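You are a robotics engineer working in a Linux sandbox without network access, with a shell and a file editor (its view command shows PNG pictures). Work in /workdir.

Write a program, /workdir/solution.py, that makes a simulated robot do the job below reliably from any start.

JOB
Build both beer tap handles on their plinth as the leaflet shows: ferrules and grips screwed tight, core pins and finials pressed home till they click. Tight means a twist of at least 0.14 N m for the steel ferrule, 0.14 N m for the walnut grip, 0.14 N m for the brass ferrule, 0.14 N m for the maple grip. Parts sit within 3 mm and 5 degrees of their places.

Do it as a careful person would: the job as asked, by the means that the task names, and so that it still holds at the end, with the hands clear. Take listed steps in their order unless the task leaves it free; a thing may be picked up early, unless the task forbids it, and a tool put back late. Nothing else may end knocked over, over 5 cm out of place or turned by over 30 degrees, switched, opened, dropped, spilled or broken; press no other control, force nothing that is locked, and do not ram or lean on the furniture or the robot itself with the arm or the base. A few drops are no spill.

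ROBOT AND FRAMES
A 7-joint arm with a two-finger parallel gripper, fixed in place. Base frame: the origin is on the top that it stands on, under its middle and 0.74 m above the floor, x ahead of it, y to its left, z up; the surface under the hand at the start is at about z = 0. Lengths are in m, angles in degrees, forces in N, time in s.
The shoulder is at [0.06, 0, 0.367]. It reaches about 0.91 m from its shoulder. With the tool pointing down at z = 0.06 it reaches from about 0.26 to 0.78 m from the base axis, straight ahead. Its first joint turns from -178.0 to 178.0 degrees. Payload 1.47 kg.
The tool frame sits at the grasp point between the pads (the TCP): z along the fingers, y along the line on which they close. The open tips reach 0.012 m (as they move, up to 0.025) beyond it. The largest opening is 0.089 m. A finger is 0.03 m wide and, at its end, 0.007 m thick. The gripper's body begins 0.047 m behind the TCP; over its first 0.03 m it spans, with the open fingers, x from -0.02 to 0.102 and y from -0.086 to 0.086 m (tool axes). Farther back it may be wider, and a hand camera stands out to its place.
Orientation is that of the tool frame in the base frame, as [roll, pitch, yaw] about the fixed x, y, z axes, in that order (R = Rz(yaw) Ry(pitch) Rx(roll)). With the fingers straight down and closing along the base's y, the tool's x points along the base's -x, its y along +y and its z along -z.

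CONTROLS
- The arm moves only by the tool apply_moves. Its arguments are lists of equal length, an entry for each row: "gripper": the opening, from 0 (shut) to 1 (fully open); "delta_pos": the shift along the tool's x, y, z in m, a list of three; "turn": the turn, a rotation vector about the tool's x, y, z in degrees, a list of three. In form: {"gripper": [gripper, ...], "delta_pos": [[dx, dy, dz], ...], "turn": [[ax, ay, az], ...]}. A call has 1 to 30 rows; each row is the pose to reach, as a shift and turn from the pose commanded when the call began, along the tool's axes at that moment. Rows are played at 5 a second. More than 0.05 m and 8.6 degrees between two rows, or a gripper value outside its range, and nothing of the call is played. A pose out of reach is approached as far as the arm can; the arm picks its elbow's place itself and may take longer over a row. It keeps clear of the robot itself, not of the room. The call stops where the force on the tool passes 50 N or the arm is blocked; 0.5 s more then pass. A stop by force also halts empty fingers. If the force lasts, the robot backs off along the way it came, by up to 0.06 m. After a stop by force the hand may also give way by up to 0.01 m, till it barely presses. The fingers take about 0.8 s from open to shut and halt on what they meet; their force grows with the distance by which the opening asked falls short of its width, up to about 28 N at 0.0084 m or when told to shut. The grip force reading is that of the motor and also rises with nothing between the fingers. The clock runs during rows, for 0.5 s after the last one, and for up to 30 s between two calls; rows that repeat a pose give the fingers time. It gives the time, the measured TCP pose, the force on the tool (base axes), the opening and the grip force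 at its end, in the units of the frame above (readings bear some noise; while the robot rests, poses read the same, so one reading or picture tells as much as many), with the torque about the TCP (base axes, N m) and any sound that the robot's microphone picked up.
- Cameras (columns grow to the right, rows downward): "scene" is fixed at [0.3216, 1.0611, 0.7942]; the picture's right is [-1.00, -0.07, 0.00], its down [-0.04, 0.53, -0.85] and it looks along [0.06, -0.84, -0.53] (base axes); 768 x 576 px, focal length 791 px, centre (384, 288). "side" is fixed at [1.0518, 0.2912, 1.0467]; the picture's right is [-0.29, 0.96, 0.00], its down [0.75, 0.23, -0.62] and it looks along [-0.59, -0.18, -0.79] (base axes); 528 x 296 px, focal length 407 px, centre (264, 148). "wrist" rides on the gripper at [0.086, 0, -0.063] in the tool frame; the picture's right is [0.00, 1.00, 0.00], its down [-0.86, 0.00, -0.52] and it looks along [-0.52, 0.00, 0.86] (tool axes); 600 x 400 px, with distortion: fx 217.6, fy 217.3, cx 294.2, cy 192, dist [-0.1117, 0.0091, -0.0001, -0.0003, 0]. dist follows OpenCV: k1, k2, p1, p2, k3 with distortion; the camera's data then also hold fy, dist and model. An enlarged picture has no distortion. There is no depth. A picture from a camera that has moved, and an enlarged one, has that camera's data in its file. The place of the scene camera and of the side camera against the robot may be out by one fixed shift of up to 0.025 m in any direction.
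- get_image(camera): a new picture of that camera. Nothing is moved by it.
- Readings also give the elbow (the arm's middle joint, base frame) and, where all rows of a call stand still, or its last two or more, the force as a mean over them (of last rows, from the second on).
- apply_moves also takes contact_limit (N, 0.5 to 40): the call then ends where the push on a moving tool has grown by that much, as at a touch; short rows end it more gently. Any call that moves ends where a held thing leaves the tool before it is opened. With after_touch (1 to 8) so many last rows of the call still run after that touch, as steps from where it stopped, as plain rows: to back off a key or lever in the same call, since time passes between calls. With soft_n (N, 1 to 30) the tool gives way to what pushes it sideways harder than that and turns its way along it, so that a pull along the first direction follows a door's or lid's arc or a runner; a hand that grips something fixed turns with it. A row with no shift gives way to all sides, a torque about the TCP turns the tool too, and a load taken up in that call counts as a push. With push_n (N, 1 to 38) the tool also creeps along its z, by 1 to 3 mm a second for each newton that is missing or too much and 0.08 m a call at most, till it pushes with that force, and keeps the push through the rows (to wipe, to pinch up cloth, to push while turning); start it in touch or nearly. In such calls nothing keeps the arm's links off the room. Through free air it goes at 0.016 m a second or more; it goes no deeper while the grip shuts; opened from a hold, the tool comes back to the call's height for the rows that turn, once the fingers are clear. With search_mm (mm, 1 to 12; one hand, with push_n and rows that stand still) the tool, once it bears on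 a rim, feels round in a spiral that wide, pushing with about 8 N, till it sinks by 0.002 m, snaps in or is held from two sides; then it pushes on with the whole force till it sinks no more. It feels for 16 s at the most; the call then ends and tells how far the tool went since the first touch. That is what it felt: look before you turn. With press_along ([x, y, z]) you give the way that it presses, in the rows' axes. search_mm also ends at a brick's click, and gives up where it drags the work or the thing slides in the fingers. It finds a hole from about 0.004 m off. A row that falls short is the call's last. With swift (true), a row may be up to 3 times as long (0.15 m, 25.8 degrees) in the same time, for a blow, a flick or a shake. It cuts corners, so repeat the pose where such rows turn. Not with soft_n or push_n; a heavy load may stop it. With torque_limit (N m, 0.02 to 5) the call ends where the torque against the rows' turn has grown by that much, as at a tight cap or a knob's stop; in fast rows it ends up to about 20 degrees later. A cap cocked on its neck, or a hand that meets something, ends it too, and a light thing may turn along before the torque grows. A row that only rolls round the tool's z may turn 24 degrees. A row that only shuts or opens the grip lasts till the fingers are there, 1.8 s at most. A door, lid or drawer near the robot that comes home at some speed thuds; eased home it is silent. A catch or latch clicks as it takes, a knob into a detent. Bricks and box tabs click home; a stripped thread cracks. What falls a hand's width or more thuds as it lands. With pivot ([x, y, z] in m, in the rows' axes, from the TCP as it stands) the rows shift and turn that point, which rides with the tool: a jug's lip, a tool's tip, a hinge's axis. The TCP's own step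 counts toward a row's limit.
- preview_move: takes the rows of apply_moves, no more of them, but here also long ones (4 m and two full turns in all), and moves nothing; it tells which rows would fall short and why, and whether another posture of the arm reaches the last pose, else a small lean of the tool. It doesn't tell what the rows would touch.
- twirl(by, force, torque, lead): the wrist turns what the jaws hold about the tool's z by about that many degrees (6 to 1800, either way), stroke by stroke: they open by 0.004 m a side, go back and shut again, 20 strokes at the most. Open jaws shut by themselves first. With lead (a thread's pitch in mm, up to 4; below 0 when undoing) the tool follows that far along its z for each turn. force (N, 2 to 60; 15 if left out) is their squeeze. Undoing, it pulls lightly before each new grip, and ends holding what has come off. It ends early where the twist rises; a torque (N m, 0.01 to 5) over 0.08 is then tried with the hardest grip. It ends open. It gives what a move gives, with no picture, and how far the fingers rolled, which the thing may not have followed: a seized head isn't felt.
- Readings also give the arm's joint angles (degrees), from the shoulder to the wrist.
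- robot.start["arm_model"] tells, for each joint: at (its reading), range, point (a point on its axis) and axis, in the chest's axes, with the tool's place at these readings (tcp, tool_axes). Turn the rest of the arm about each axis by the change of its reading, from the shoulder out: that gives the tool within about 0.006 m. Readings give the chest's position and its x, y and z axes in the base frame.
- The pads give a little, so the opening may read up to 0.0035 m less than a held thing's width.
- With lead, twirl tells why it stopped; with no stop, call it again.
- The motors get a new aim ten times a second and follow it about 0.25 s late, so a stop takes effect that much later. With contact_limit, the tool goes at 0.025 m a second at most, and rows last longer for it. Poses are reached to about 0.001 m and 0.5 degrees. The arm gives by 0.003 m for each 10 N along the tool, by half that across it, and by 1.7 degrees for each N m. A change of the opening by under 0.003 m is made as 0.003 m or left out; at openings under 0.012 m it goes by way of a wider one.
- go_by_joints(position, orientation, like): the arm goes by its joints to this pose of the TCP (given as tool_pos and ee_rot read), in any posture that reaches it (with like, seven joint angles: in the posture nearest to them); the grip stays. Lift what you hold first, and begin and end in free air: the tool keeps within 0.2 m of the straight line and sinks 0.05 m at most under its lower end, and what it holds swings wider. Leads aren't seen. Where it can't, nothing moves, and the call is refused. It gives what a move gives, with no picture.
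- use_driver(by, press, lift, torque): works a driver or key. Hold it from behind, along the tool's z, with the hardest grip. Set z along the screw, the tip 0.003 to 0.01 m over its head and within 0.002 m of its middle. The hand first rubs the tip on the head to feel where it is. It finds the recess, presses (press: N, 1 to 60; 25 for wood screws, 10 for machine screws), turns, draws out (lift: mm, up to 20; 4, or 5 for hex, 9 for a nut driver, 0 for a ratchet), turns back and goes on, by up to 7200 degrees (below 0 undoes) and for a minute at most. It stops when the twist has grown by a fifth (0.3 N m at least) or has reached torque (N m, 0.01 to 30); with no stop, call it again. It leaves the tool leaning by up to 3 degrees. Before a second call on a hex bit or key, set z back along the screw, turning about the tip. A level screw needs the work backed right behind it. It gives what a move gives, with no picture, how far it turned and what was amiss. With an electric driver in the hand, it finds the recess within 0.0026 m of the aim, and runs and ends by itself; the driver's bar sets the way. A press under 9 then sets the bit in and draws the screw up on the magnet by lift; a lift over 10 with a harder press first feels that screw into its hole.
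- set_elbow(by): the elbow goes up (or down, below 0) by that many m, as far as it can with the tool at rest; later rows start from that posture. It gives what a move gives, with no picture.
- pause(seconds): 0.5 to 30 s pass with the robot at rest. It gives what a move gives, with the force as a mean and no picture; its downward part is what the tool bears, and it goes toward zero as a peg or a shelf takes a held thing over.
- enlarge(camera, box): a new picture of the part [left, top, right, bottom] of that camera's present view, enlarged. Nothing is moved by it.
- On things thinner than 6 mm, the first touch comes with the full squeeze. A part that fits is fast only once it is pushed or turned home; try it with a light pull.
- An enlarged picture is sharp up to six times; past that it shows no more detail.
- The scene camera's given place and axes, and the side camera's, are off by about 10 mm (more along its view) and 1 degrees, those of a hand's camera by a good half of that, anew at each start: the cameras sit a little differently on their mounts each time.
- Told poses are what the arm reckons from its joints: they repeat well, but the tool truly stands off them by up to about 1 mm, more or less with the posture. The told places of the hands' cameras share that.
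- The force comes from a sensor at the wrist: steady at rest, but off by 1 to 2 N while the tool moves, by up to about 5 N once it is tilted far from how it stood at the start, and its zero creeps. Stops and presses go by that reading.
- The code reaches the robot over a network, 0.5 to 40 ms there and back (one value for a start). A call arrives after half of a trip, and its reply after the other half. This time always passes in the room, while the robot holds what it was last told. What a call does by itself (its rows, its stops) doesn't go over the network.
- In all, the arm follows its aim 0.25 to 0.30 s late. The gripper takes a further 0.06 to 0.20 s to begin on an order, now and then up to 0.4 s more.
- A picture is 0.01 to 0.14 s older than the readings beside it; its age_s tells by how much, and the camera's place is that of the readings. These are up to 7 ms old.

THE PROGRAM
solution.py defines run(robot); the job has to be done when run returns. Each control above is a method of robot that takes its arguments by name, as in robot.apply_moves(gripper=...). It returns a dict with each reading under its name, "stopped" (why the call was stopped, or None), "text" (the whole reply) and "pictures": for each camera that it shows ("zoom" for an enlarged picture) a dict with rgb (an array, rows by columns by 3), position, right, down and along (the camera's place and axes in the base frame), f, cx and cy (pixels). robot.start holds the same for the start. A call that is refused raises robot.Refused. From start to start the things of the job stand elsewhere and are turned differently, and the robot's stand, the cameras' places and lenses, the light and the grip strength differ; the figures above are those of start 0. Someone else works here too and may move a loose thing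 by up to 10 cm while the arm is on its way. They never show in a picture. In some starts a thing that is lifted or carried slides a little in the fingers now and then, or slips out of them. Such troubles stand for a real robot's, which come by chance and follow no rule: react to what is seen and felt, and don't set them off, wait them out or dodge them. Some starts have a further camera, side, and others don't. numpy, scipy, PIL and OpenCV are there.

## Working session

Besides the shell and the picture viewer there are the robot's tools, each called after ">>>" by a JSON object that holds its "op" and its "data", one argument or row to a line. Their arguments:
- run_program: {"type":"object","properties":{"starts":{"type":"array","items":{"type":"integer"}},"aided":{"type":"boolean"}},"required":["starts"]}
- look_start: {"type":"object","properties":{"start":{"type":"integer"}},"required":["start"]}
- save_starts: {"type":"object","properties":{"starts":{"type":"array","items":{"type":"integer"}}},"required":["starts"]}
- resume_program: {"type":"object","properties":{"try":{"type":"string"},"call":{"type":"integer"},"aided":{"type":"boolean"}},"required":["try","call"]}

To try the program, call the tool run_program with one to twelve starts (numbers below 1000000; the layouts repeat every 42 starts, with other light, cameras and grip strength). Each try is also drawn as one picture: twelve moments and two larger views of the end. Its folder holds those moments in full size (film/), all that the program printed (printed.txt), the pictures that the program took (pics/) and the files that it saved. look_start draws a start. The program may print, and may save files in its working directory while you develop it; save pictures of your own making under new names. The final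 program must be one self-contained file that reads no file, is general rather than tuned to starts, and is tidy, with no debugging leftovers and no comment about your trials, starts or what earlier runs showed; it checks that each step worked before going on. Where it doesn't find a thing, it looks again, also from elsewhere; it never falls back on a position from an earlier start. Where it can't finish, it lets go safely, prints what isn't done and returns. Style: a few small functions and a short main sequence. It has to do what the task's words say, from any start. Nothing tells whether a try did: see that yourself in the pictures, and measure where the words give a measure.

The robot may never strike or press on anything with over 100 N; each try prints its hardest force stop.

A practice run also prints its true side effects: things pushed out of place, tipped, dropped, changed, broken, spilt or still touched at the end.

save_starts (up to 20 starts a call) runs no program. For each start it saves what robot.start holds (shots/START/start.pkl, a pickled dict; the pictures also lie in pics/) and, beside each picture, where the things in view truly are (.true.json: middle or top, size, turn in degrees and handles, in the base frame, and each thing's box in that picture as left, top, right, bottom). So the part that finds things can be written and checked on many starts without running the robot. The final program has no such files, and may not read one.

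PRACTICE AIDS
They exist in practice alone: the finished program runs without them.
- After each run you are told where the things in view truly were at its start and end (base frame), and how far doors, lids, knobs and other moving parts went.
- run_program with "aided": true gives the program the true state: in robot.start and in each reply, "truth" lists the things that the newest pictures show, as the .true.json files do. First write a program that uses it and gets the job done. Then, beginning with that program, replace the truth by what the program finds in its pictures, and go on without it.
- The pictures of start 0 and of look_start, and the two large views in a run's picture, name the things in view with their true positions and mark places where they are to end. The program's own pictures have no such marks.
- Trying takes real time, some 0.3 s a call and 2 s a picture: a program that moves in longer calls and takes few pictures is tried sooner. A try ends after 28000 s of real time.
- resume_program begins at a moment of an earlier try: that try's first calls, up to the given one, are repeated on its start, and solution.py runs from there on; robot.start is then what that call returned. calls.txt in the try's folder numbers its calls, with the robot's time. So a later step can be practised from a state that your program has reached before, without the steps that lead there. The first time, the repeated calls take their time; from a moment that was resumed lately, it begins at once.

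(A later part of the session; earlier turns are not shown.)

View /workdir/v/a.png

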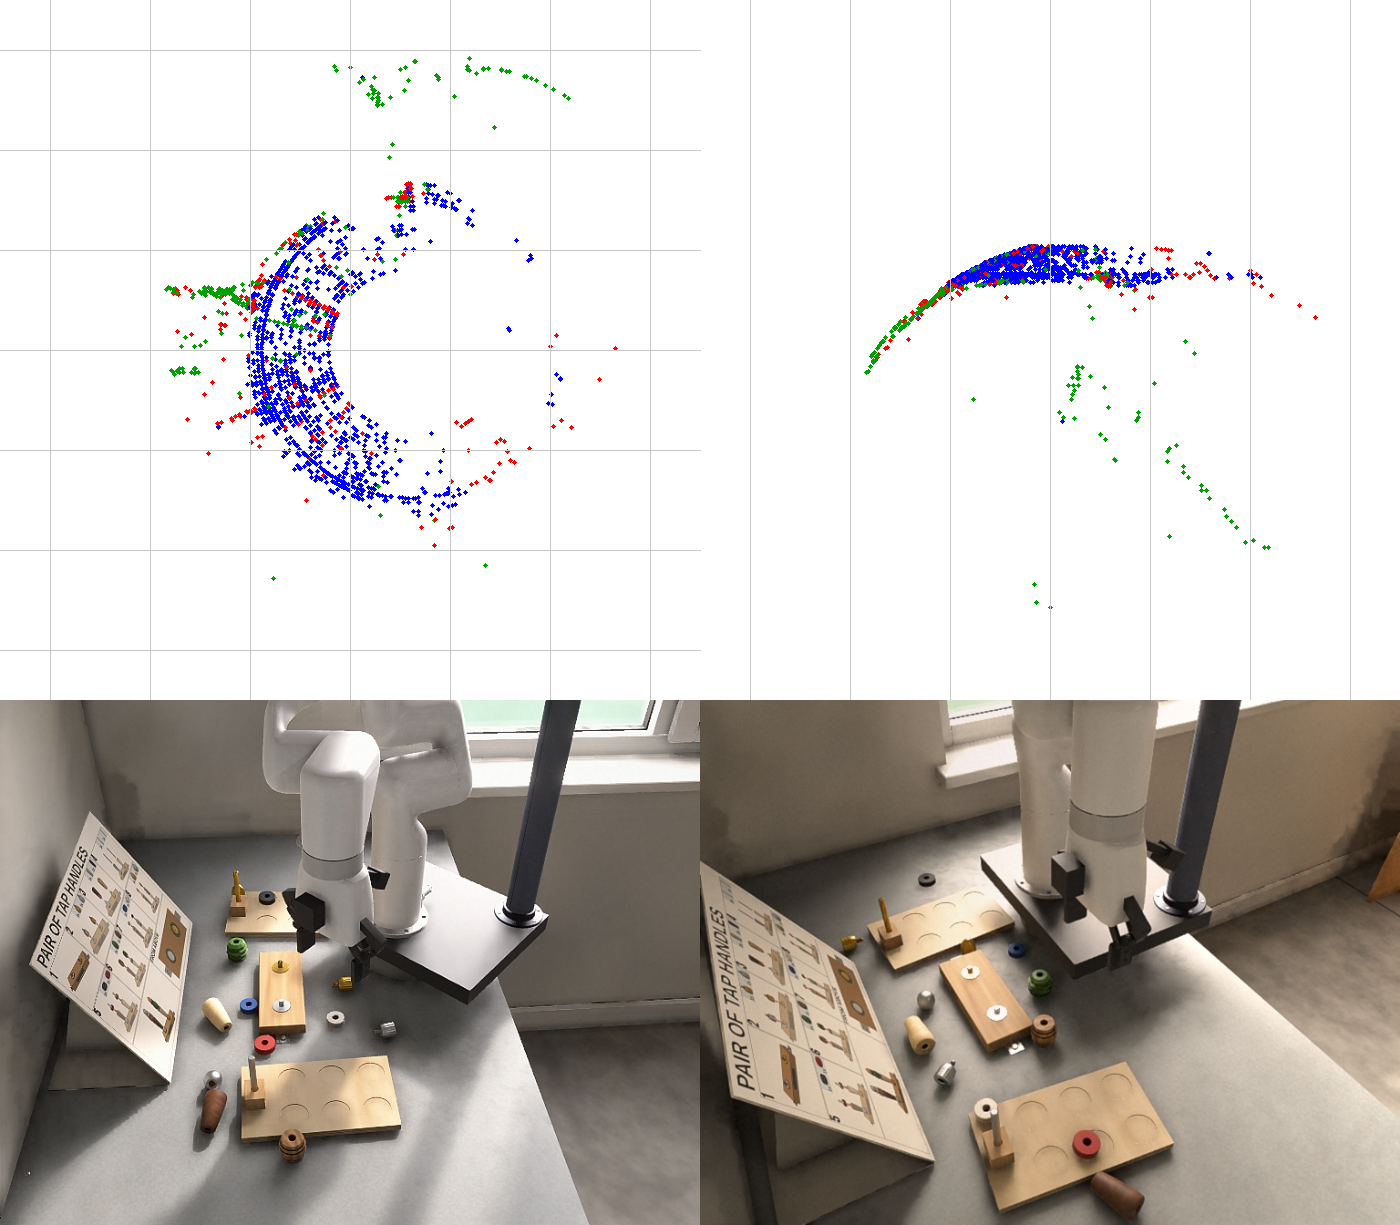

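```bash
cd /workdir; awk '/## DONE steel pin/{f=1} f' runs/024_start6/log.txt | grep -v enlarge | sed 's/ F \[[^]]*\] Tz [^ ]*//' | cut -c1-200 | head -42; echo; awk '/## seated brass finial/{f=1} f' runs/024_start6/log.txt | grep -v enlarge | sed 's/ q \[[^]]*\]//' | cut -c1-150 | sed -n '12,50p'
```

```text
## DONE steel pin t=996.3
422 take go_by_joints  t 1000.1 [0.1556, -0.3209, 0.1705] [-179.9, 0.1, -71.8] q [-71, -8, -3, 156, -1, 33, -1] w 0.0261 | 
424 take mv1  t 1001.0 [0.1554, -0.322, 0.1524] [180.0, -0.1, -72.4] q [-71, -5, -3, 156, 0, 28, -1] w 0.0261 | 
## grasp brass pin cost 0.2 fits 1 pitch 0 w 10+16 tilt 0 side 0 roll 1 in hand [ 0.  0. 47.]
426 take/close_on mv1  t 1001.9 [0.1553, -0.3219, 0.1525] [180.0, -0.1, -72.4] q [-71, -5, -3, 156, 0, 28, -1] w 0.0261 | 
427 take/close_on mv16 {'contact_limit': 4} t 1005.7 [0.1553, -0.3208, 0.1067] [180.0, 0.0, -71.9] q [-70, 5, -3, 157, 1, 18, -2] w 0.0261 | 
428 take/close_on mv1  t 1006.9 [0.156, -0.3215, 0.1069] [-179.9, 0.0, -71.9] q [-70, 5, -3, 157, 1, 18, -2] w 0.0099 | 
429 take mv6  t 1008.6 [0.1548, -0.3209, 0.1825] [179.8, 0.2, -71.9] q [-70, -10, -4, 155, -2, 35, 0] w 0.0099 | 
430 seat mv2  t 1009.7 [0.1552, -0.3207, 0.2597] [179.9, 0.1, -71.9] q [-72, -21, -2, 150, -1, 52, -1] w 0.0099 | 
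seat go_by_joints REFUSED it found no way there; nothing moved
433 seat mv13  t 1013.5 [0.2356, -0.1269, 0.2601] [179.8, 0.0, -35.6] q [-75, -64, 37, 166, 34, 75, -30] w 0.0099 | 
434 seat PREVIEW row 2 (row 2: the arm would meet the robot's body; short by 0.014 m and 0.0 degrees; another posture of the arm reaches the last pose)
seat go_by_joints REFUSED it found no way there; nothing moved
437 seat mv13  t 1016.7 [0.2361, -0.127, 0.2602] [180.0, 0.0, -65.6] q [-81, -68, 42, 166, 39, 79, -6] w 0.0099 | 
438 seat PREVIEW row 2 (row 2: the arm would meet the robot's body; short by 0.018 m and 0.0 degrees; another posture of the arm reaches the last pose)
seat go_by_joints REFUSED it found no way there; nothing moved
441 seat mv15  t 1020.4 [0.2362, -0.1261, 0.2593] [-180.0, 0.0, -6.0] q [-75, -64, 38, 166, 35, 75, -61] w 0.0099 | 
442 seat PREVIEW row 2 (row 2: the arm would meet the robot's body; short by 0.008 m and 0.0 degrees; another posture of the arm reaches the last pose)
seat go_by_joints REFUSED it found no way there; nothing moved
445 seat mv15  t 1024.1 [0.2356, -0.1265, 0.2601] [-180.0, 0.0, -95.5] q [-94, -80, 49, 164, 48, 91, 14] w 0.0099 | 
446 seat PREVIEW row 2 (row 2: the arm would meet the robot's body; short by 0.023 m and 0.0 degrees; another posture of the arm reaches the last pose)
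seat go_by_joints REFUSED it found no way there; nothing moved
449 seat mv20  t 1028.7 [0.2358, -0.1266, 0.2595] [179.9, 0.0, 24.1] q [-76, -64, 38, 166, 35, 75, -91] w 0.0099 | 
450 seat PREVIEW row 2 (row 2: the arm would meet the robot's body; short by 0.008 m and 0.0 degrees; another posture of the arm reaches the last pose)
seat go_by_joints REFUSED it found no way there; nothing moved
453 seat mv20  t 1033.4 [0.2323, -0.1241, 0.2724] [-179.5, -0.4, -64.4] q [-94, -81, 46, 163, 46, 92, -18] w 0.0099 | 
454 seat mv14  t 1037.0 [0.2356, -0.1271, 0.2598] [-179.8, -0.1, -125.7] q [-105, -93, 53, 162, 55, 103, 35] w 0.0099 | 
455 seat PREVIEW row 2 (row 2: the arm would meet the robot's body; short by 0.008 m and 0.0 degrees; another posture of the arm reaches the last pose)
seat go_by_joints REFUSED it found no way there; nothing moved
458 seat mv20  t 1041.6 [0.2248, -0.1219, 0.284] [179.6, -1.5, 17.6] q [-76, -70, 32, 165, 32, 82, -86] w 0.0099 | 
459 seat mv5  t 1043.2 [0.2358, -0.1259, 0.2601] [179.8, -0.3, 53.9] q [-75, -64, 37, 166, 35, 75, -121] w 0.0099 | 
460 seat PREVIEW row 2 (row 2: the arm would meet the robot's body; short by 0.008 m and 0.0 degrees; another posture of the arm reaches the last pose)
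seat go_by_joints REFUSED it found no way there; nothing moved
462 seat PREVIEW row 18, 19, 20 (row 18: the arm would meet the robot's body; short by 0.001 m and 117.0 degrees; another posture of the arm reaches the last pose)
seat go_by_joints REFUSED it found no way there; nothing moved
465 seat mv20  t 1047.9 [0.2325, -0.1237, 0.272] [-179.6, -0.8, -50.6] q [-97, -84, 47, 163, 48, 96, -34] w 0.0099 | 
seat go_by_joints REFUSED it found no way there; nothing moved
468 seat mv20  t 1052.5 [0.2299, -0.1265, 0.2698] [-179.8, 0.6, -146.6] q [-111, -98, 50, 161, 55, 110, 51] w 0.0099 | 
469 seat mv2  t 1053.5 [0.2361, -0.1271, 0.2601] [-179.9, 0.2, -155.9] q [-109, -98, 53, 162, 57, 108, 62] w 0.0099 | 
470 seat PREVIEW row 2 (row 2: the arm would meet the robot's body; short by 0.027 m and 0.0 degrees; another posture of the arm reaches the last pose)
seat go_by_joints REFUSED it found no way there; nothing moved
472 seat PREVIEW row 21, 22, 23, 24, 25, 26, 27 (row 21: the arm would meet the robot's body; short by 0.001 m and 110.0 degrees; another posture of the arm reaches the last pose)

2093 press mv1  t 3417.4 [0.2358, -0.1266, 0.2016] [-180.0, -0.1, -36.1] F [1.7, -0.9, 13.1] Tz 0.04 w 0.0279 | 
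2094 press mv1  t 3418.1 [0.2357, -0.1268, 0.2007] [179.9, -0.2, -36.1] F [1.2, -0.6, 15.1] Tz 0.03 w 0.0279 | 
2095 press mv1  t 3418.9 [0.2358, -0.1265, 0.2007] [179.9, 0.1, -36.2] F [0.9, -2.4, 11.4] Tz 0.02 w 0.0279 | 
2096 press mv1  t 3419.7 [0.2356, -0.1261, 0.2008] [179.8, 0.1, -35.7] F [1.0, -2.4, 7.5] Tz 0.02 w 0.0279 | 
2097 press mv1  t 3420.4 [0.2351, -0.1256, 0.2011] [-179.8, 0.2, -35.7] F [0.6, -1.9, 4.4] Tz 0.02 w 0.0279 | 
2098 press mv1  t 3421.2 [0.2353, -0.126, 0.2011] [-179.8, 0.6, -36.1] F [0.6, -1.0, 2.2] Tz 0.02 w 0.0279 | 
2099 press mv1  t 3422.0 [0.2351, -0.1259, 0.201] [-179.9, 0.1, -36.1] F [0.7, -0.7, 0.1] Tz 0.01 w 0.0279 | 
2100 press mv1  t 3422.7 [0.2357, -0.1266, 0.201] [179.9, -0.4, -36.1] F [0.2, -0.7, -0.8] Tz 0.02 w 0.0279 | 
## pushed foot 172.2 clicks 0 NOT
2101 press/let_go mv1  t 3423.7 [0.2356, -0.1265, 0.2009] [179.9, -0.4, -36.1] F [-0.1, -0.2, -0.2] Tz 0.01 w 0.0441 | 
2102 press/let_go mv4  t 3425.1 [0.2355, -0.1267, 0.2612] [179.9, -0.5, -36.1] F [0.2, -0.4, -0.3] Tz 0.01 w 0.0441 | 
2103 press mv1  t 3426.2 [0.2356, -0.1267, 0.2613] [179.9, -0.5, -36.1] F [0.2, -0.5, -0.3] Tz 0.02 w 0.0 | 
2104 press mv1  t 3427.1 [0.2358, -0.127, 0.2904] [179.9, -0.6, -36.1] F [0.0, -0.2, -0.2] Tz 0.02 w 0.0 | 
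press go_by_joints REFUSED it found no way there; nothing moved
2107 press mv5  t 3428.7 [0.2356, -0.1265, 0.2899] [-179.9, 0.4, -35.6] F [0.0, -0.6, -0.1] Tz 0.01 w 0.0 | 
2109 press mv1  t 3429.4 [0.2361, -0.1261, 0.2542] [-179.9, 0.1, -35.6] F [0.0, -0.2, -0.2] Tz 0.01 w 0.0 | 
2110 press mv11 {'contact_limit': 3} t 3432.2 [0.2359, -0.1269, 0.2324] [-179.9, 0.0, -35.6] F [0.2, -0.5, 1.0] Tz 0.01 w 0.0 | 
2111 press mv1  t 3433.4 [0.2364, -0.127, 0.2323] [179.9, -0.3, -35.9] F [-0.5, -0.5, 4.8] Tz 0.01 w 0.0 | 
2112 press mv1  t 3434.1 [0.236, -0.1264, 0.2323] [179.9, -0.4, -35.9] F [0.0, -0.8, 6.4] Tz 0.01 w 0.0 | 
2113 press mv1  t 3434.9 [0.2363, -0.1265, 0.2322] [-179.9, 0.0, -35.5] F [-0.3, -0.9, 7.6] Tz 0.02 w 0.0 | 
2114 press mv1  t 3435.7 [0.2364, -0.1268, 0.2322] [179.8, 0.2, -35.5] F [0.0, -0.4, 9.5] Tz 0.01 w 0.0 | 
2115 press mv1  t 3436.4 [0.2359, -0.1269, 0.2321] [179.9, 0.1, -35.5] F [0.3, -0.5, 11.2] Tz 0.02 w 0.0 | 
2116 press mv1  t 3437.2 [0.236, -0.1269, 0.2321] [-179.9, -0.4, -35.6] F [0.0, -0.2, 13.7] Tz 0.02 w 0.0 | 
2117 press mv1  t 3438.0 [0.2356, -0.127, 0.232] [-179.6, -0.1, -35.6] F [0.1, -0.4, 15.3] Tz 0.02 w 0.0 | 
2118 press mv1  t 3438.7 [0.2363, -0.1275, 0.2321] [179.9, 0.1, -35.8] F [-0.6, 0.0, 18.8] Tz 0.03 w 0.0 | 
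2119 press mv1  t 3439.5 [0.2362, -0.1266, 0.2322] [-179.9, -0.3, -35.5] F [-0.6, -0.9, 21.0] Tz 0.01 w 0.0 | 
2120 press mv1  t 3440.3 [0.2359, -0.1264, 0.2321] [179.9, -0.2, -35.6] F [0.0, -1.0, 22.5] Tz 0.01 w 0.0 | 
2121 press mv1  t 3441.0 [0.236, -0.1265, 0.232] [179.9, -0.2, -35.6] F [-0.3, -0.7, 24.3] Tz 0.02 w 0.0 | 
2122 press mv1  t 3441.8 [0.2365, -0.1269, 0.232] [179.9, 0.2, -35.7] F [-0.9, -0.4, 26.4] Tz 0.03 w 0.0 | 
2123 press mv1  t 3442.6 [0.2357, -0.1267, 0.2319] [179.9, 0.1, -35.7] F [0.2, -0.4, 27.8] Tz 0.02 w 0.0 | 
2124 press mv1  t 3443.3 [0.2362, -0.127, 0.2319] [-179.7, -0.2, -35.4] F [-0.7, -0.1, 29.8] Tz 0.01 w 0.0 | 
2125 press mv1  t 3444.1 [0.2365, -0.1263, 0.2319] [179.8, 0.0, -35.5] F [-1.0, -0.9, 33.5] Tz 0.03 w 0.0 | 
2126 press mv1  t 3444.9 [0.2353, -0.1262, 0.2317] [-179.9, -0.4, -35.6] F [0.9, -1.8, 29.2] Tz 0.03 w 0.0 | 
2127 press mv1  t 3445.6 [0.2355, -0.1263, 0.2318] [-179.9, 0.2, -35.9] F [0.8, -1.5, 25.4] Tz 0.02 w 0.0 | 
2128 press mv1  t 3446.4 [0.2353, -0.1258, 0.2319] [179.9, 0.2, -35.5] F [1.4, -2.2, 21.8] Tz 0.01 w 0.0 | 
2129 press mv1  t 3447.2 [0.2349, -0.1254, 0.2323] [179.9, 0.4, -35.5] F [1.7, -2.3, 17.9] Tz 0.01 w 0.0 | 
2130 press mv1  t 3447.9 [0.2348, -0.1259, 0.2323] [-179.9, 0.2, -35.5] F [1.3, -1.5, 14.5] Tz 0.01 w 0.0 | 
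2131 press mv1  t 3448.7 [0.2347, -0.126, 0.2322] [-179.9, 0.3, -35.5] F [1.2, -1.1, 11.3] Tz 0.02 w 0.0 | 
2132 press mv1  t 3449.5 [0.2351, -0.1256, 0.2323] [179.6, 0.1, -35.6] F [0.9, -1.0, 7.4] Tz 0.02 w 0.0 | 
```

```bash
cd /workdir && wc -l src/*.py && cat src/a_head.py src/b_shape.py src/e_arm.py
```

```text
   58 src/a_head.py
  102 src/b_shape.py
   42 src/c_models.py
  181 src/d_view.py
  182 src/e_arm.py
   83 src/f_room.py
  141 src/g_travel.py
   95 src/h_find.py
  148 src/i_parts.py
   64 src/j_stock.py
  185 src/k_grasp.py
  198 src/l_build.py
 1479 total
"""Builds the two beer tap handles on their plinth, in the order of the leaflet.

Things are found by fitting the outlines of their known shapes to pictures of the hand camera. A part that lies is
stood up on a free spot first, so that every part is fitted with the fingers pointing down its axis.
"""
import collections
import contextlib
import copy
import functools
import heapq
import itertools

import cv2
import numpy as np
from numpy.linalg import norm
from scipy import ndimage, optimize
from scipy.spatial import cKDTree
from scipy.spatial.transform import Rotation

MM = 0.001
X, Y, Z = np.eye(3)


# ---------------------------------------------------------------- geometry

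def unit(v):
    return v / np.maximum(norm(v, axis=-1, keepdims=True), 1e-12)


def turn(axis, degrees):
    return Rotation.from_rotvec(np.multiply.outer(np.radians(degrees), axis)).as_matrix()


def heading(v):
    return np.degrees(np.arctan2(v[1], v[0]))


def level(degrees):
    return turn(Z, degrees) @ X


def angle(a, b):
    return np.degrees(np.arccos(np.clip(np.sum(unit(a) * unit(b), axis=-1), -1, 1)))


def frame_along(axis):
    """A rotation whose z is the given axis."""
    side = unit(np.cross(Y if abs(axis[1]) < 0.9 else X, axis))
    return np.column_stack([side, np.cross(axis, side), axis])


def grid(*ranges):
    return np.stack(np.meshgrid(*ranges, indexing="ij"), -1).reshape(-1, len(ranges))


def span(reach, step):
    return np.arange(-round(reach / step), round(reach / step) + 1) * step


class Shape:
    """Boxes (low corner, high corner) and turned profiles (origin, [(radius, height), ...]), given in mm."""

    def __init__(self, boxes=(), lathes=(), step=1.5):
        self.boxes = [np.array(box) * MM for box in boxes]
        self.lathes = [(np.array(origin) * MM, np.array(profile) * MM) for origin, profile in lathes]
        self.step = step * MM
        edges = [edge for box in self.boxes for edge in self.box_edges(*box)]
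        edges += [ring for lathe in self.lathes for ring in self.rings(*lathe)]
        self.point, self.tangent, self.face_a, self.face_b = np.concatenate(edges, axis=1)
        self.sharp = angle(self.face_a, self.face_b) > 28
        self.walls = np.array([wall for lathe in self.lathes for wall in self.wall_samples(*lathe)]).reshape(-1, 6)

    def box_edges(self, low, high):
        for along, side_a, side_b in itertools.product(range(3), (0, 1), (0, 1)):
            a, b = (along + 1) % 3, (along + 2) % 3
            places = np.arange(low[along] + self.step / 2, high[along], self.step)
            edge = np.zeros((4, len(places), 3))
            edge[0, :, along], edge[0, :, a], edge[0, :, b] = places, (low, high)[side_a][a], (low, high)[side_b][b]
            edge[1, :, along], edge[2, :, a], edge[3, :, b] = 1, 2 * side_a - 1, 2 * side_b - 1
            yield edge

    def rings(self, origin, profile):
        faces = unit(np.diff(profile, axis=0))[:, ::-1] * [1, -1]
        for (radius, height), below, above in zip(profile[1:-1], faces, faces[1:]):
            out = level(np.linspace(0, 360, max(12, int(2 * np.pi * radius / self.step)), endpoint=False))
            yield np.array([origin + radius * out + height * Z, np.cross(Z, out),
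                            below[0] * out + below[1] * Z, above[0] * out + above[1] * Z])

    def wall_samples(self, origin, profile):
        for start, end in zip(profile, profile[1:]):
            outward, upward = unit(end - start)[::-1] * [1, -1]
            count = max(1, round(norm(end - start) / self.step))
            for share in (np.arange(count) + 0.5) / count if outward > 0.1 else ():
                radius, height = start + share * (end - start)
                yield *(origin + height * Z), radius, outward, upward

    def inside(self, points):
        """Which points lie in the solid; holes count as filled."""
        found = np.zeros(points.shape[:-1], bool)
        for low, high in self.boxes:
            found |= np.all((points > low) & (points < high), axis=-1)
        for origin, profile in self.lathes:
            rim = profile[profile[:, 1].argmin():len(profile) - profile[::-1, 1].argmax()]
            local = points - origin
            found |= np.hypot(local[..., 0], local[..., 1]) < np.interp(local[..., 2], *rim.T[::-1], left=0, right=0)
        return found

    def outline(self, eye):
        """Points, tangents and (on the silhouette only) outward normals of the edges seen from eye."""
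        sight = eye - self.point
        sees_a, sees_b = np.sum(sight * self.face_a, 1) > 0, np.sum(sight * self.face_b, 1) > 0
        rim = sees_a != sees_b
        keep = rim | (sees_a & self.sharp)
        parts = [(self.point[keep], self.tangent[keep], ((self.face_a + self.face_b) * rim[:, None])[keep])]
        centre, (radius, outward, upward) = self.walls[:, :3], self.walls[:, 3:].T
        sight = eye - centre
        cosine = (radius * outward - upward * sight[:, 2]) / (outward * norm(sight[:, :2], axis=1) + 1e-9)
        ok = abs(cosine) < 1
        for side in (-1, 1):
            bearing = np.arctan2(sight[ok, 1], sight[ok, 0]) + side * np.arccos(cosine[ok])
            out = np.column_stack([np.cos(bearing), np.sin(bearing), 0 * bearing])
            parts.append((centre[ok] + radius[ok, None] * out, outward[ok, None] * Z - upward[ok, None] * out,
                          outward[ok, None] * out + upward[ok, None] * Z))
        point, tangent, normal = (np.concatenate(column) for column in zip(*parts))
        ray = point + unit(eye - point) * (np.array([2.5, 5, 8, 13, 20, 30]) * MM)[:, None, None] + normal * 0.3 * MM
        seen = ~self.inside(ray).any(0)
        return point[seen], tangent[seen], normal[seen]

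    def rest(self, rotation):
        """How high the origin is over the top that the shape rests on."""
        return -np.min(rotation[..., 2, :] @ self.point.T, axis=-1)

    def surface(self):
        """Points all over the solid, for keeping clear of it."""
        clouds = [grid(*(np.linspace(a, b, int((b - a) / (2 * self.step)) + 2) for a, b in zip(low, high)))
                  for low, high in self.boxes]
        clouds = [c[(c == c.max(0)).any(1) | (c == c.min(0))[:, :2].any(1)] for c in clouds]
        clouds += [wall[:3] + wall[3] * level(np.linspace(0, 360, int(3 * wall[3] / self.step) + 2))
                   for wall in self.walls[::2]]
        return np.concatenate(clouds + [self.point[::2]])


def turned(*profile, waist, lean):
    """A turned part about its middle; the profile runs from the axis at the foot round to the axis at the top.

    It is gripped at the height waist, and rocks back onto its foot when let go at up to lean degrees.
    """
    radii, heights = np.transpose(profile)
    length = heights.min() + heights.max()
    shape = Shape(lathes=[((0, 0, -length / 2), profile)])
    shape.length, shape.radius = length * MM, radii.max() * MM
    shape.waist, shape.lean = (waist - length / 2) * MM, lean
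    shape.two_faced = np.array_equal(radii, radii[::-1])
    return shape


def bored(*wall, **handling):
    foot, top = wall[0][1], wall[-1][1]
    return turned((5.7, foot + 3), (5.7, foot), *wall, (5.7, top), (5.7, top - 3), **handling)

# ---------------------------------------------------------------- the arm

SHOULDER = np.array([0.06, 0, 0.367])
OPEN = 0.0888
CAMERA = np.array([0.086, 0, -0.063])
LINKS = np.array([[0, 0, 0], [0, 0, 0], [0.0525, 0, 0.293], [-0.0775, 0, 0.3425], [0, 0, 0], [-0.076, 0, 0.2468], [0, 0, 0]])
ROLLS = np.arange(-168, 169, 2.0)
UNROLLED = turn(Z, 180 - ROLLS)


def down(yaw, tilt=0):
    """Fingers down with the camera side toward yaw; a positive tilt raises that side."""
    return turn(Z, yaw) @ np.diag([1.0, -1, -1]) @ turn(Y, tilt)


def polar(place):
    return heading(place - SHOULDER), norm((place - SHOULDER)[:2])


def from_polar(bearing, radius, height):
    return SHOULDER * [1, 1, 0] + radius * level(bearing) + height * Z


def rotation_vector(rotation):
    return Rotation.from_matrix(rotation).as_rotvec(degrees=True)


def lean_and_roll(place, rotation):
    """A tool orientation as a lean of the fingers and a roll of the wrist, seen from the arm's bearing."""
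    own = turn(Z, -polar(place)[0]) @ rotation
    lean = unit(np.cross(-Z, own[:, 2])) * angle(-Z, own[:, 2])
    return lean, heading(Rotation.from_rotvec(-lean, degrees=True).apply(own[:, 0]))


def skeleton(joints):
    """The elbow, the wrist joint and the tool's pose in this posture."""
    places, rotation = [SHOULDER], np.eye(3)
    for axis, degrees, link in zip(itertools.cycle((Z, Y)), joints, LINKS):
        rotation = rotation @ turn(axis, degrees)
        places.append(places[-1] + rotation @ link)
    return places[3], places[4], (places[-1], rotation @ turn(Z, 180))


def tool_pose(joints):
    return skeleton(joints)[2]


def posture_after(joints, pose):
    """The posture that the arm comes to as it goes by rows to a pose nearby."""
    def miss(change):
        place, rotation = tool_pose(joints + change)
        return np.r_[(place - pose[0]) / MM, 5 * rotation_vector(rotation.T @ pose[1]), 0.05 * change]

    return joints + optimize.least_squares(miss, 0 * joints, method="lm", xtol=1e-3).x


def posture(place, rotation, twisted=0):
    """Joint angles for a pose, or None: the elbow on top, the wrist off the bench, the forearm's twist near twisted."""
    hands = rotation @ UNROLLED
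    wrist = place - hands @ LINKS[5] - SHOULDER
    upper, fore = (complex(link[2], link[0]) for link in LINKS[2:4])
    reach, bearing = wrist[:, 2] + 1j * norm(wrist[:, :2], axis=1), heading(wrist.T)
    cosine = (abs(reach) ** 2 - abs(upper) ** 2 - abs(fore) ** 2) / abs(2 * upper * fore)
    elbow = np.arccos(np.clip(cosine, -1, 1)) + np.angle(upper / fore)
    shoulder, elbow = np.degrees([np.angle(reach / (upper + fore * np.exp(1j * elbow))), elbow])
    rest = (turn(Z, bearing) @ turn(Y, shoulder + elbow)).transpose(0, 2, 1) @ hands
    twist, bend = np.degrees(np.arctan2([-rest[:, 0, 1], -rest[:, 2, 0]], [rest[:, 1, 1], rest[:, 2, 2]]))
    misfit = abs(rest[:, 2, 1])
    fine = (misfit < 0.05) & (cosine < 0.96) & (elbow < 186) & (abs(twist) < 165) & (bend > -85)
    fine &= wrist[:, 2] + SHOULDER[2] > 0.11
    if fine.any():
        costs = misfit + ((twist - twisted) / 400) ** 2 + 10 * ~fine
        return np.array([bearing, shoulder, 0 * ROLLS, elbow, twist, bend, ROLLS])[:, costs.argmin()]


def line(start, goal, step=0.04):
    """Poses along the straight way from start to goal."""
    twist = rotation_vector(start[1].T @ goal[1])
    count = int(max(norm(goal[0] - start[0]) / step, norm(twist) / 8)) + 1
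    return [(start[0] + share * (goal[0] - start[0]), start[1] @ turn(unit(twist), share * norm(twist)))
            for share in np.arange(1, count + 1) / count]


def sweep(start, goal):
    """The postures that are passed as the joints turn evenly from one to the other."""
    return np.linspace(start, goal, int(norm((goal - start) * [2, 2, 1, 2, 1, 1, 0.5]) / 8) + 2)


def camera_frame(point, place, rotation):
    return ((point - place) @ rotation - CAMERA) @ turn(Y, -31.1) @ turn(Z, 90)


class Trouble(Exception):
    """A step did not go as it should."""


class Arm:
    def __init__(self, robot):
        self.robot, self.state = robot, robot.start
        self.opening, self.clicks = min(robot.start["grip_width"], OPEN), 0
        self.lens, self.mount = robot.start["pictures"]["wrist"], np.zeros(6)

    @property
    def place(self):
        return np.array(self.state["tool_pos"])

    @property
    def rotation(self):
        return Rotation.from_euler("xyz", self.state["ee_rot"], degrees=True).as_matrix()

    @property
    def pose(self):
        return self.place, self.rotation

    @property
    def width(self):
        return self.state["grip_width"]

    @property
    def joints(self):
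        return np.array(self.state["joint angles"])

    def call(self, control, **arguments):
        self.state = getattr(self.robot, control)(**arguments)
        self.clicks += any(sound in str(self.state.get("heard")) for sound in ("snap", "click"))
        if any(word in str(self.state["stopped"]) for word in ("passed its limit", "blocked")):
            raise Trouble("the arm met something")
        if "left the tool" in str(self.state["stopped"]):
            raise Trouble("it slipped")
        return self.state

    def rows(self, poses):
        place, rotation = self.pose
        return {"gripper": [float(np.clip(self.opening / OPEN, 0, 1))] * len(poses),
                "delta_pos": [((p - place) @ rotation).tolist() for p, _ in poses],
                "turn": [rotation_vector(rotation.T @ r).tolist() for _, r in poses]}

    def follow(self, poses, **options):
        """Play the poses in calls of a length and a total turn that the robot takes; ends at a stop."""
        for first in range(0, len(poses), 20):
            if self.call("apply_moves", **self.rows(poses[first:first + 20]), **options)["stopped"]:
                break
        return self.state

    def can_follow(self, poses):
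        """Whether the robot foresees no row falling short; a preview takes few rows, but long ones."""
        stride = len(poses) // 30 + 1
        with contextlib.suppress(self.robot.Refused):
            return not self.robot.preview_move(**self.rows(poses[::-stride][::-1])).get("would fall short")

    def move(self, place, rotation=None, step=0.04, **options):
        return self.follow(line(self.pose, (place, self.rotation if rotation is None else rotation), step), **options)

    def swing(self, pose, joints, halvings=3):
        """Go to the pose by the joints; where the robot declines that, by rows along the same way, or by halves."""
        angles = Rotation.from_matrix(pose[1]).as_euler("xyz", degrees=True)
        try:
            self.call("go_by_joints", position=pose[0].tolist(), orientation=angles.tolist(), like=joints.tolist())
        except self.robot.Refused:
            corners = [self.pose, *map(tool_pose, sweep(self.joints, joints)[1:-1]), pose]
            poses = [pose for pair in itertools.pairwise(corners) for pose in line(*pair)]
            middle = (self.joints + joints) / 2
            if self.can_follow(poses):
                self.follow(poses)
            elif halvings and self.swing(tool_pose(middle), middle, halvings - 1):
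                self.swing(pose, joints, halvings - 1)
        return norm(self.place - pose[0]) < 0.01

    def grip(self, opening):
        self.opening = opening
        return self.follow([self.pose])

    def picture(self, point, half):
        """An enlarged picture of the hand camera that reaches half (m) above and below the point."""
        lens, local = self.lens, camera_frame(point, *self.pose)
        flat = np.clip(local[:2] / max(local[2], 0.01), -1.6, 1.6)
        pixel = [lens["cx"], lens["cy"]] + lens["f"] * flat * np.polyval([*lens["dist"][1::-1], 1], flat @ flat)
        reach = np.clip(lens["f"] * half / norm(local), 34, 190) * np.array([1.5, 1])
        pixel = np.clip(pixel, reach, lens["rgb"].shape[1::-1] - reach)
        box = np.r_[pixel - reach, pixel + reach].tolist()
        return View(self.robot.enlarge(camera="wrist", box=box)["pictures"]["zoom"], self.mount)
```

```bash
cd /workdir && cat src/f_room.py src/g_travel.py
```

```text
# ---------------------------------------------------------------- keeping clear

def tip_reach(width):
    """How far the fingertips stand beyond the TCP at this opening."""
    return np.sqrt(0.055 ** 2 - (0.0355 - (OPEN - width) / 2) ** 2) - 0.030


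def hand_boxes(opening, width):
    """One half (y > 0) of the hand, over its stroke from opening to width and drawn out backward along its way in.

    Each row holds a low corner, a high corner and the room that this piece needs besides.
    """
    inner, outer, tips = width / 2, opening / 2, tip_reach(width)
    return np.array([(-0.015, inner, -0.3, 0.015, outer + 0.007, tips, 0),
                     (-0.015, inner, -0.3, 0.015, outer + 0.014, tips - 0.011, 0),
                     (-0.016, inner, -0.3, 0.016, outer + 0.028, tips - 0.036, 0.002),
                     (-0.020, 0, -0.3, 0.020, max(outer + 0.042, 0.055), -0.035, 0.002),
                     (0, 0, -0.3, 0.104, 0.027, -0.047, 0.004),
                     (-0.040, 0, -0.3, 0.040, 0.055, -0.075, 0.003),
                     (-0.062, 0, -0.3, 0.050, 0.025, -0.088, 0.003),
                     (-0.050, 0, -0.3, 0.050, 0.050, -0.130, 0.006)])


def box_corners(boxes):
    return np.concatenate([grid(box[[0, 3]], [-box[4], box[4]], box[[2, 5]]) for box in boxes])


def wrist_of(place, rotation):
    """The middle of the wrist; its joint lies 0.076 m off the tool's axis, to any side."""
    return place - 0.246 * rotation[:, 2]


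def stretch(place, rotation):
    """How far the wrist joint is from the shoulder."""
    local = (wrist_of(place, rotation) - SHOULDER) @ rotation
    return np.hypot(norm(local[:2]) - 0.076, local[2])


def within_reach(place, rotation, least=0.135):
    return least < stretch(place, rotation) < 0.635 and polar(wrist_of(place, rotation))[1] > 0.055 + least


def segment_distance(points, start, end):
    share = np.clip((points - start) @ (end - start) / max(norm(end - start) ** 2, 1e-9), 0, 1)
    return norm(points - start - share[:, None] * (end - start), axis=1)


class Room:
    """What the hand has to keep clear of: the things, the bench and the walls behind and beside the plinth."""

    def __init__(self, things):
        self.plinth = next((thing for thing in things if thing.shape is PLINTH), None)
        self.points = np.concatenate([thing.at(thing.shape.surface) for thing in things])
        self.sparse = self.points[self.points[:, 2] > 0.015][::4]

    def wall_gap(self, points):
        if self.plinth is None:
            return 1.0
        return np.min([0.53, 0.33] - ((points - self.plinth.place) @ self.plinth.rotation)[:, :2])

    def arm_gap(self, joints):
        elbow, wrist, _ = skeleton(joints)
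        return min(segment_distance(self.sparse, wrist, elbow).min(), self.wall_gap(wrist[None])) - 0.07

    def gap(self, place, rotation, boxes, enough=0.03):
        """The least distance between the hand at this pose and anything in the room, up to enough."""
        corners = place + box_corners(boxes) @ rotation.T
        near = np.all((self.points > corners.min(0) - enough) & (self.points < corners.max(0) + enough), axis=1)
        local = (self.points[near] - place) @ rotation
        local[:, 1] = abs(local[:, 1])
        outside = np.maximum(np.maximum(boxes[:, None, :3] - local, local - boxes[:, None, 3:6]), 0)
        gaps = np.sqrt(np.einsum("bnk,bnk->bn", outside, outside).min(axis=1, initial=1))
        gaps = np.minimum(gaps, corners[:, 2].reshape(len(boxes), -1).min(axis=1) + 0.002) - boxes[:, 6]
        return min(gaps.min(), self.wall_gap(corners), enough)

    def passes(self, postures, boxes, wanted):
        return all(min(self.gap(*tool_pose(joints), boxes), self.arm_gap(joints)) > wanted for joints in postures)

    def hides(self, point, eye, radius):
        above = self.sparse[self.sparse[:, 2] > point[2] + 0.04]
        return bool((segment_distance(above, point, eye) < radius).any())


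# ---------------------------------------------------------------- getting about

class Job:
    """The arm, and where everything was last seen."""

    def __init__(self, robot):
        self.arm = Arm(robot)
        self.things = {"stand": Thing("stand", STAND, np.zeros(3), np.eye(3))}
        self.studs, self.grey, self.first_detail = {}, np.zeros(3), None
        self.held, self.chance = None, np.random.default_rng(0)
        self.left_at, self.fastened, self.mounted = {}, set(), []

    def room(self, *without):
        return Room([thing for name, thing in self.things.items() if name not in without])

    def boxes(self):
        """The hand as it is now, with a box round what it holds."""
        if self.held is None:
            return hand_boxes(self.arm.opening, self.arm.opening)
        load = self.held.at(self.held.shape.surface)
        box = [load[:, 0].min(), 0, load[:, 2].min(), *abs(load[:, :2]).max(0), load[:, 2].max(), 0]
        return np.vstack([hand_boxes(self.arm.width, self.arm.width), box])


# A route's first pose is in free air; the others are to be reached from there.
Route = collections.namedtuple("Route", "cost poses choice", defaults=[None])


def by_cost(routes, surcharge):
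    """The routes from the cheapest on; the surcharge, slow to work out, is asked for no more of them than need be."""
    waiting = []
    for i, route in enumerate(sorted(routes, key=lambda route: route.cost)):
        while waiting and waiting[0][0] <= route.cost:
            yield heapq.heappop(waiting)[2]
        cost = route.cost + surcharge(route)
        if cost < np.inf:
            heapq.heappush(waiting, (cost, i, route._replace(cost=cost)))
    yield from (route for _, _, route in sorted(waiting))


def crowding(room, poses, boxes, wanted):
    """The surcharge for poses that have less room than wanted or fold the arm tight; infinite where they cannot be had."""
    gap = wanted
    for pose in sorted(poses, key=lambda pose: pose[0][2]):
        gap = min(gap, room.gap(*pose, boxes, wanted) if within_reach(*pose, 0.11) else 0)
        if gap < MM or (joints := posture(*pose)) is None or room.arm_gap(joints) < 0.01:
            return np.inf
    return 2.5 * (1 - gap / wanted) ** 2 + 3 * any(not within_reach(*pose) for pose in poses)


def raised(pose, height):
    """The pose lifted to at least this height, and drawn to where the arm reaches it with ease."""
    (bearing, radius), height = polar(pose[0]), max(height, pose[0][2])
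    radii = sorted(np.r_[radius, np.arange(0.2, 0.8, 0.02)], key=lambda other: abs(other - radius))
    places = (from_polar(bearing, other, height) for other in radii if other >= 0.2)
    return next((place for place in places if within_reach(place, pose[1])), pose[0]), pose[1]


def way_to(job, poses):
    """Rows up, swings across and rows down to the first pose: as low as the things allow, and nearer in if need be."""
    room, boxes, arm = job.room(), job.boxes(), job.arm
    twisted = posture(*min(poses, key=lambda pose: pose[0][2]))[4]
    for wanted, detour, height in itertools.product((0.028, 0.012, 0.002), (False, True), np.arange(0.08, 0.46, 0.03)):
        first, last = raised(arm.pose, height), raised(poses[0], height)
        bearings = [polar(pose[0])[0] for pose in (first, last) if detour]
        corners = [(from_polar(bearing, 0.33, max(height, 0.3)), down(bearing)) for bearing in bearings] + [last]
        postures, downward = [posture(*pose, twisted) for pose in corners], line(last, poses[0])
        if all(joints is not None for joints in postures) and room.passes(postures, boxes, wanted):
            legs = itertools.pairwise([posture_after(arm.joints, first)] + postures)
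            if (all(room.passes(sweep(*leg), boxes, wanted) for leg in legs)
                    and all(room.gap(*pose, boxes) > 0 for pose in downward)):
                return line(arm.pose, first), zip(corners, postures), downward


def alike(a, b):
    return norm(a[0] - b[0]) < 0.06 and norm(rotation_vector(a[1].T @ b[1])) < 20


def go_to(job, poses):
    """Go to the first of the poses if the arm can reach all of them; returns whether it did."""
    arm = job.arm
    way = all(posture(*pose) is not None for pose in poses) and way_to(job, poses)
    if not way:
        return False
    up, swings, downward = way
    if norm(up[-1][0] - arm.place) > 2 * MM:
        arm.follow(up)
    if not all(arm.swing(*swing) for swing in swings) or len(poses) > 1 and not arm.can_follow(downward + poses[1:]):
        return False
    if norm(poses[0][0] - arm.place) > 2 * MM:
        arm.follow(downward)
    return norm(arm.place - poses[0][0]) < 0.004


def enter(job, routes):
    """Go to the beginning of the first route that the arm can follow, and return that route."""
    tried = []
    for route in routes:
        if not any(alike(route.poses[0], pose) for pose in tried):
            if go_to(job, route.poses):
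                return route
            tried.append(route.poses[0])
            if len(tried) > 12:
                break
    raise Trouble("no way to get the hand there")


def view_poses(point, height, lean):
    """Tool poses, all round a point, from which the hand camera sees it clear of the fingers."""
    for direction in range(0, 360, 20):
        bearing, radius = polar(point + (height - point[2]) * np.tan(np.radians(lean)) * level(direction))
        eye = from_polar(bearing, np.clip(radius, 0.345, 0.76), height)
        wanted = np.degrees(np.arctan2((point - eye) @ level(bearing), height - point[2])) + 15
        for tilt in np.arange(np.clip(wanted, -5, 35), -6, -5):
            place, rotation = eye - down(bearing, tilt) @ CAMERA, down(bearing, tilt)
            if polar(wrist_of(place, rotation))[1] > 0.26:
                across, downward, depth = camera_frame(point, place, rotation)
                if -0.7 < downward / depth < 0.08 and abs(across / depth) < 1 and within_reach(place, rotation):
                    yield place, rotation
                break


def look(job, point, half, count=2, height=0.38, lean=25):
    """Pictures of a point from several sides, as far apart as can be."""
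    room, views, sights = job.room(), [], []
    poses = [pose for pose in view_poses(point, height, lean) if room.gap(*pose, job.boxes()) > 0.029]
    eyes = [place + rotation @ CAMERA for place, rotation in poses]
    hidden = [room.hides(point, eye, min(half / 2, 0.03)) for eye in eyes]
    left = list(range(len(poses)))
    while left and len(views) < count:
        best = max(left, key=lambda i: min([angle(eyes[i] - point, sight) for sight in sights] + [2 * lean])
                   - 25 * norm(poses[i][0] - job.arm.place) - 40 * hidden[i])
        left.remove(best)
        if go_to(job, [poses[best]]):
            views.append(job.arm.picture(point, half))
            sights.append(eyes[best] - point)
    if not views:
        raise Trouble("no place to look from")
    return views
```

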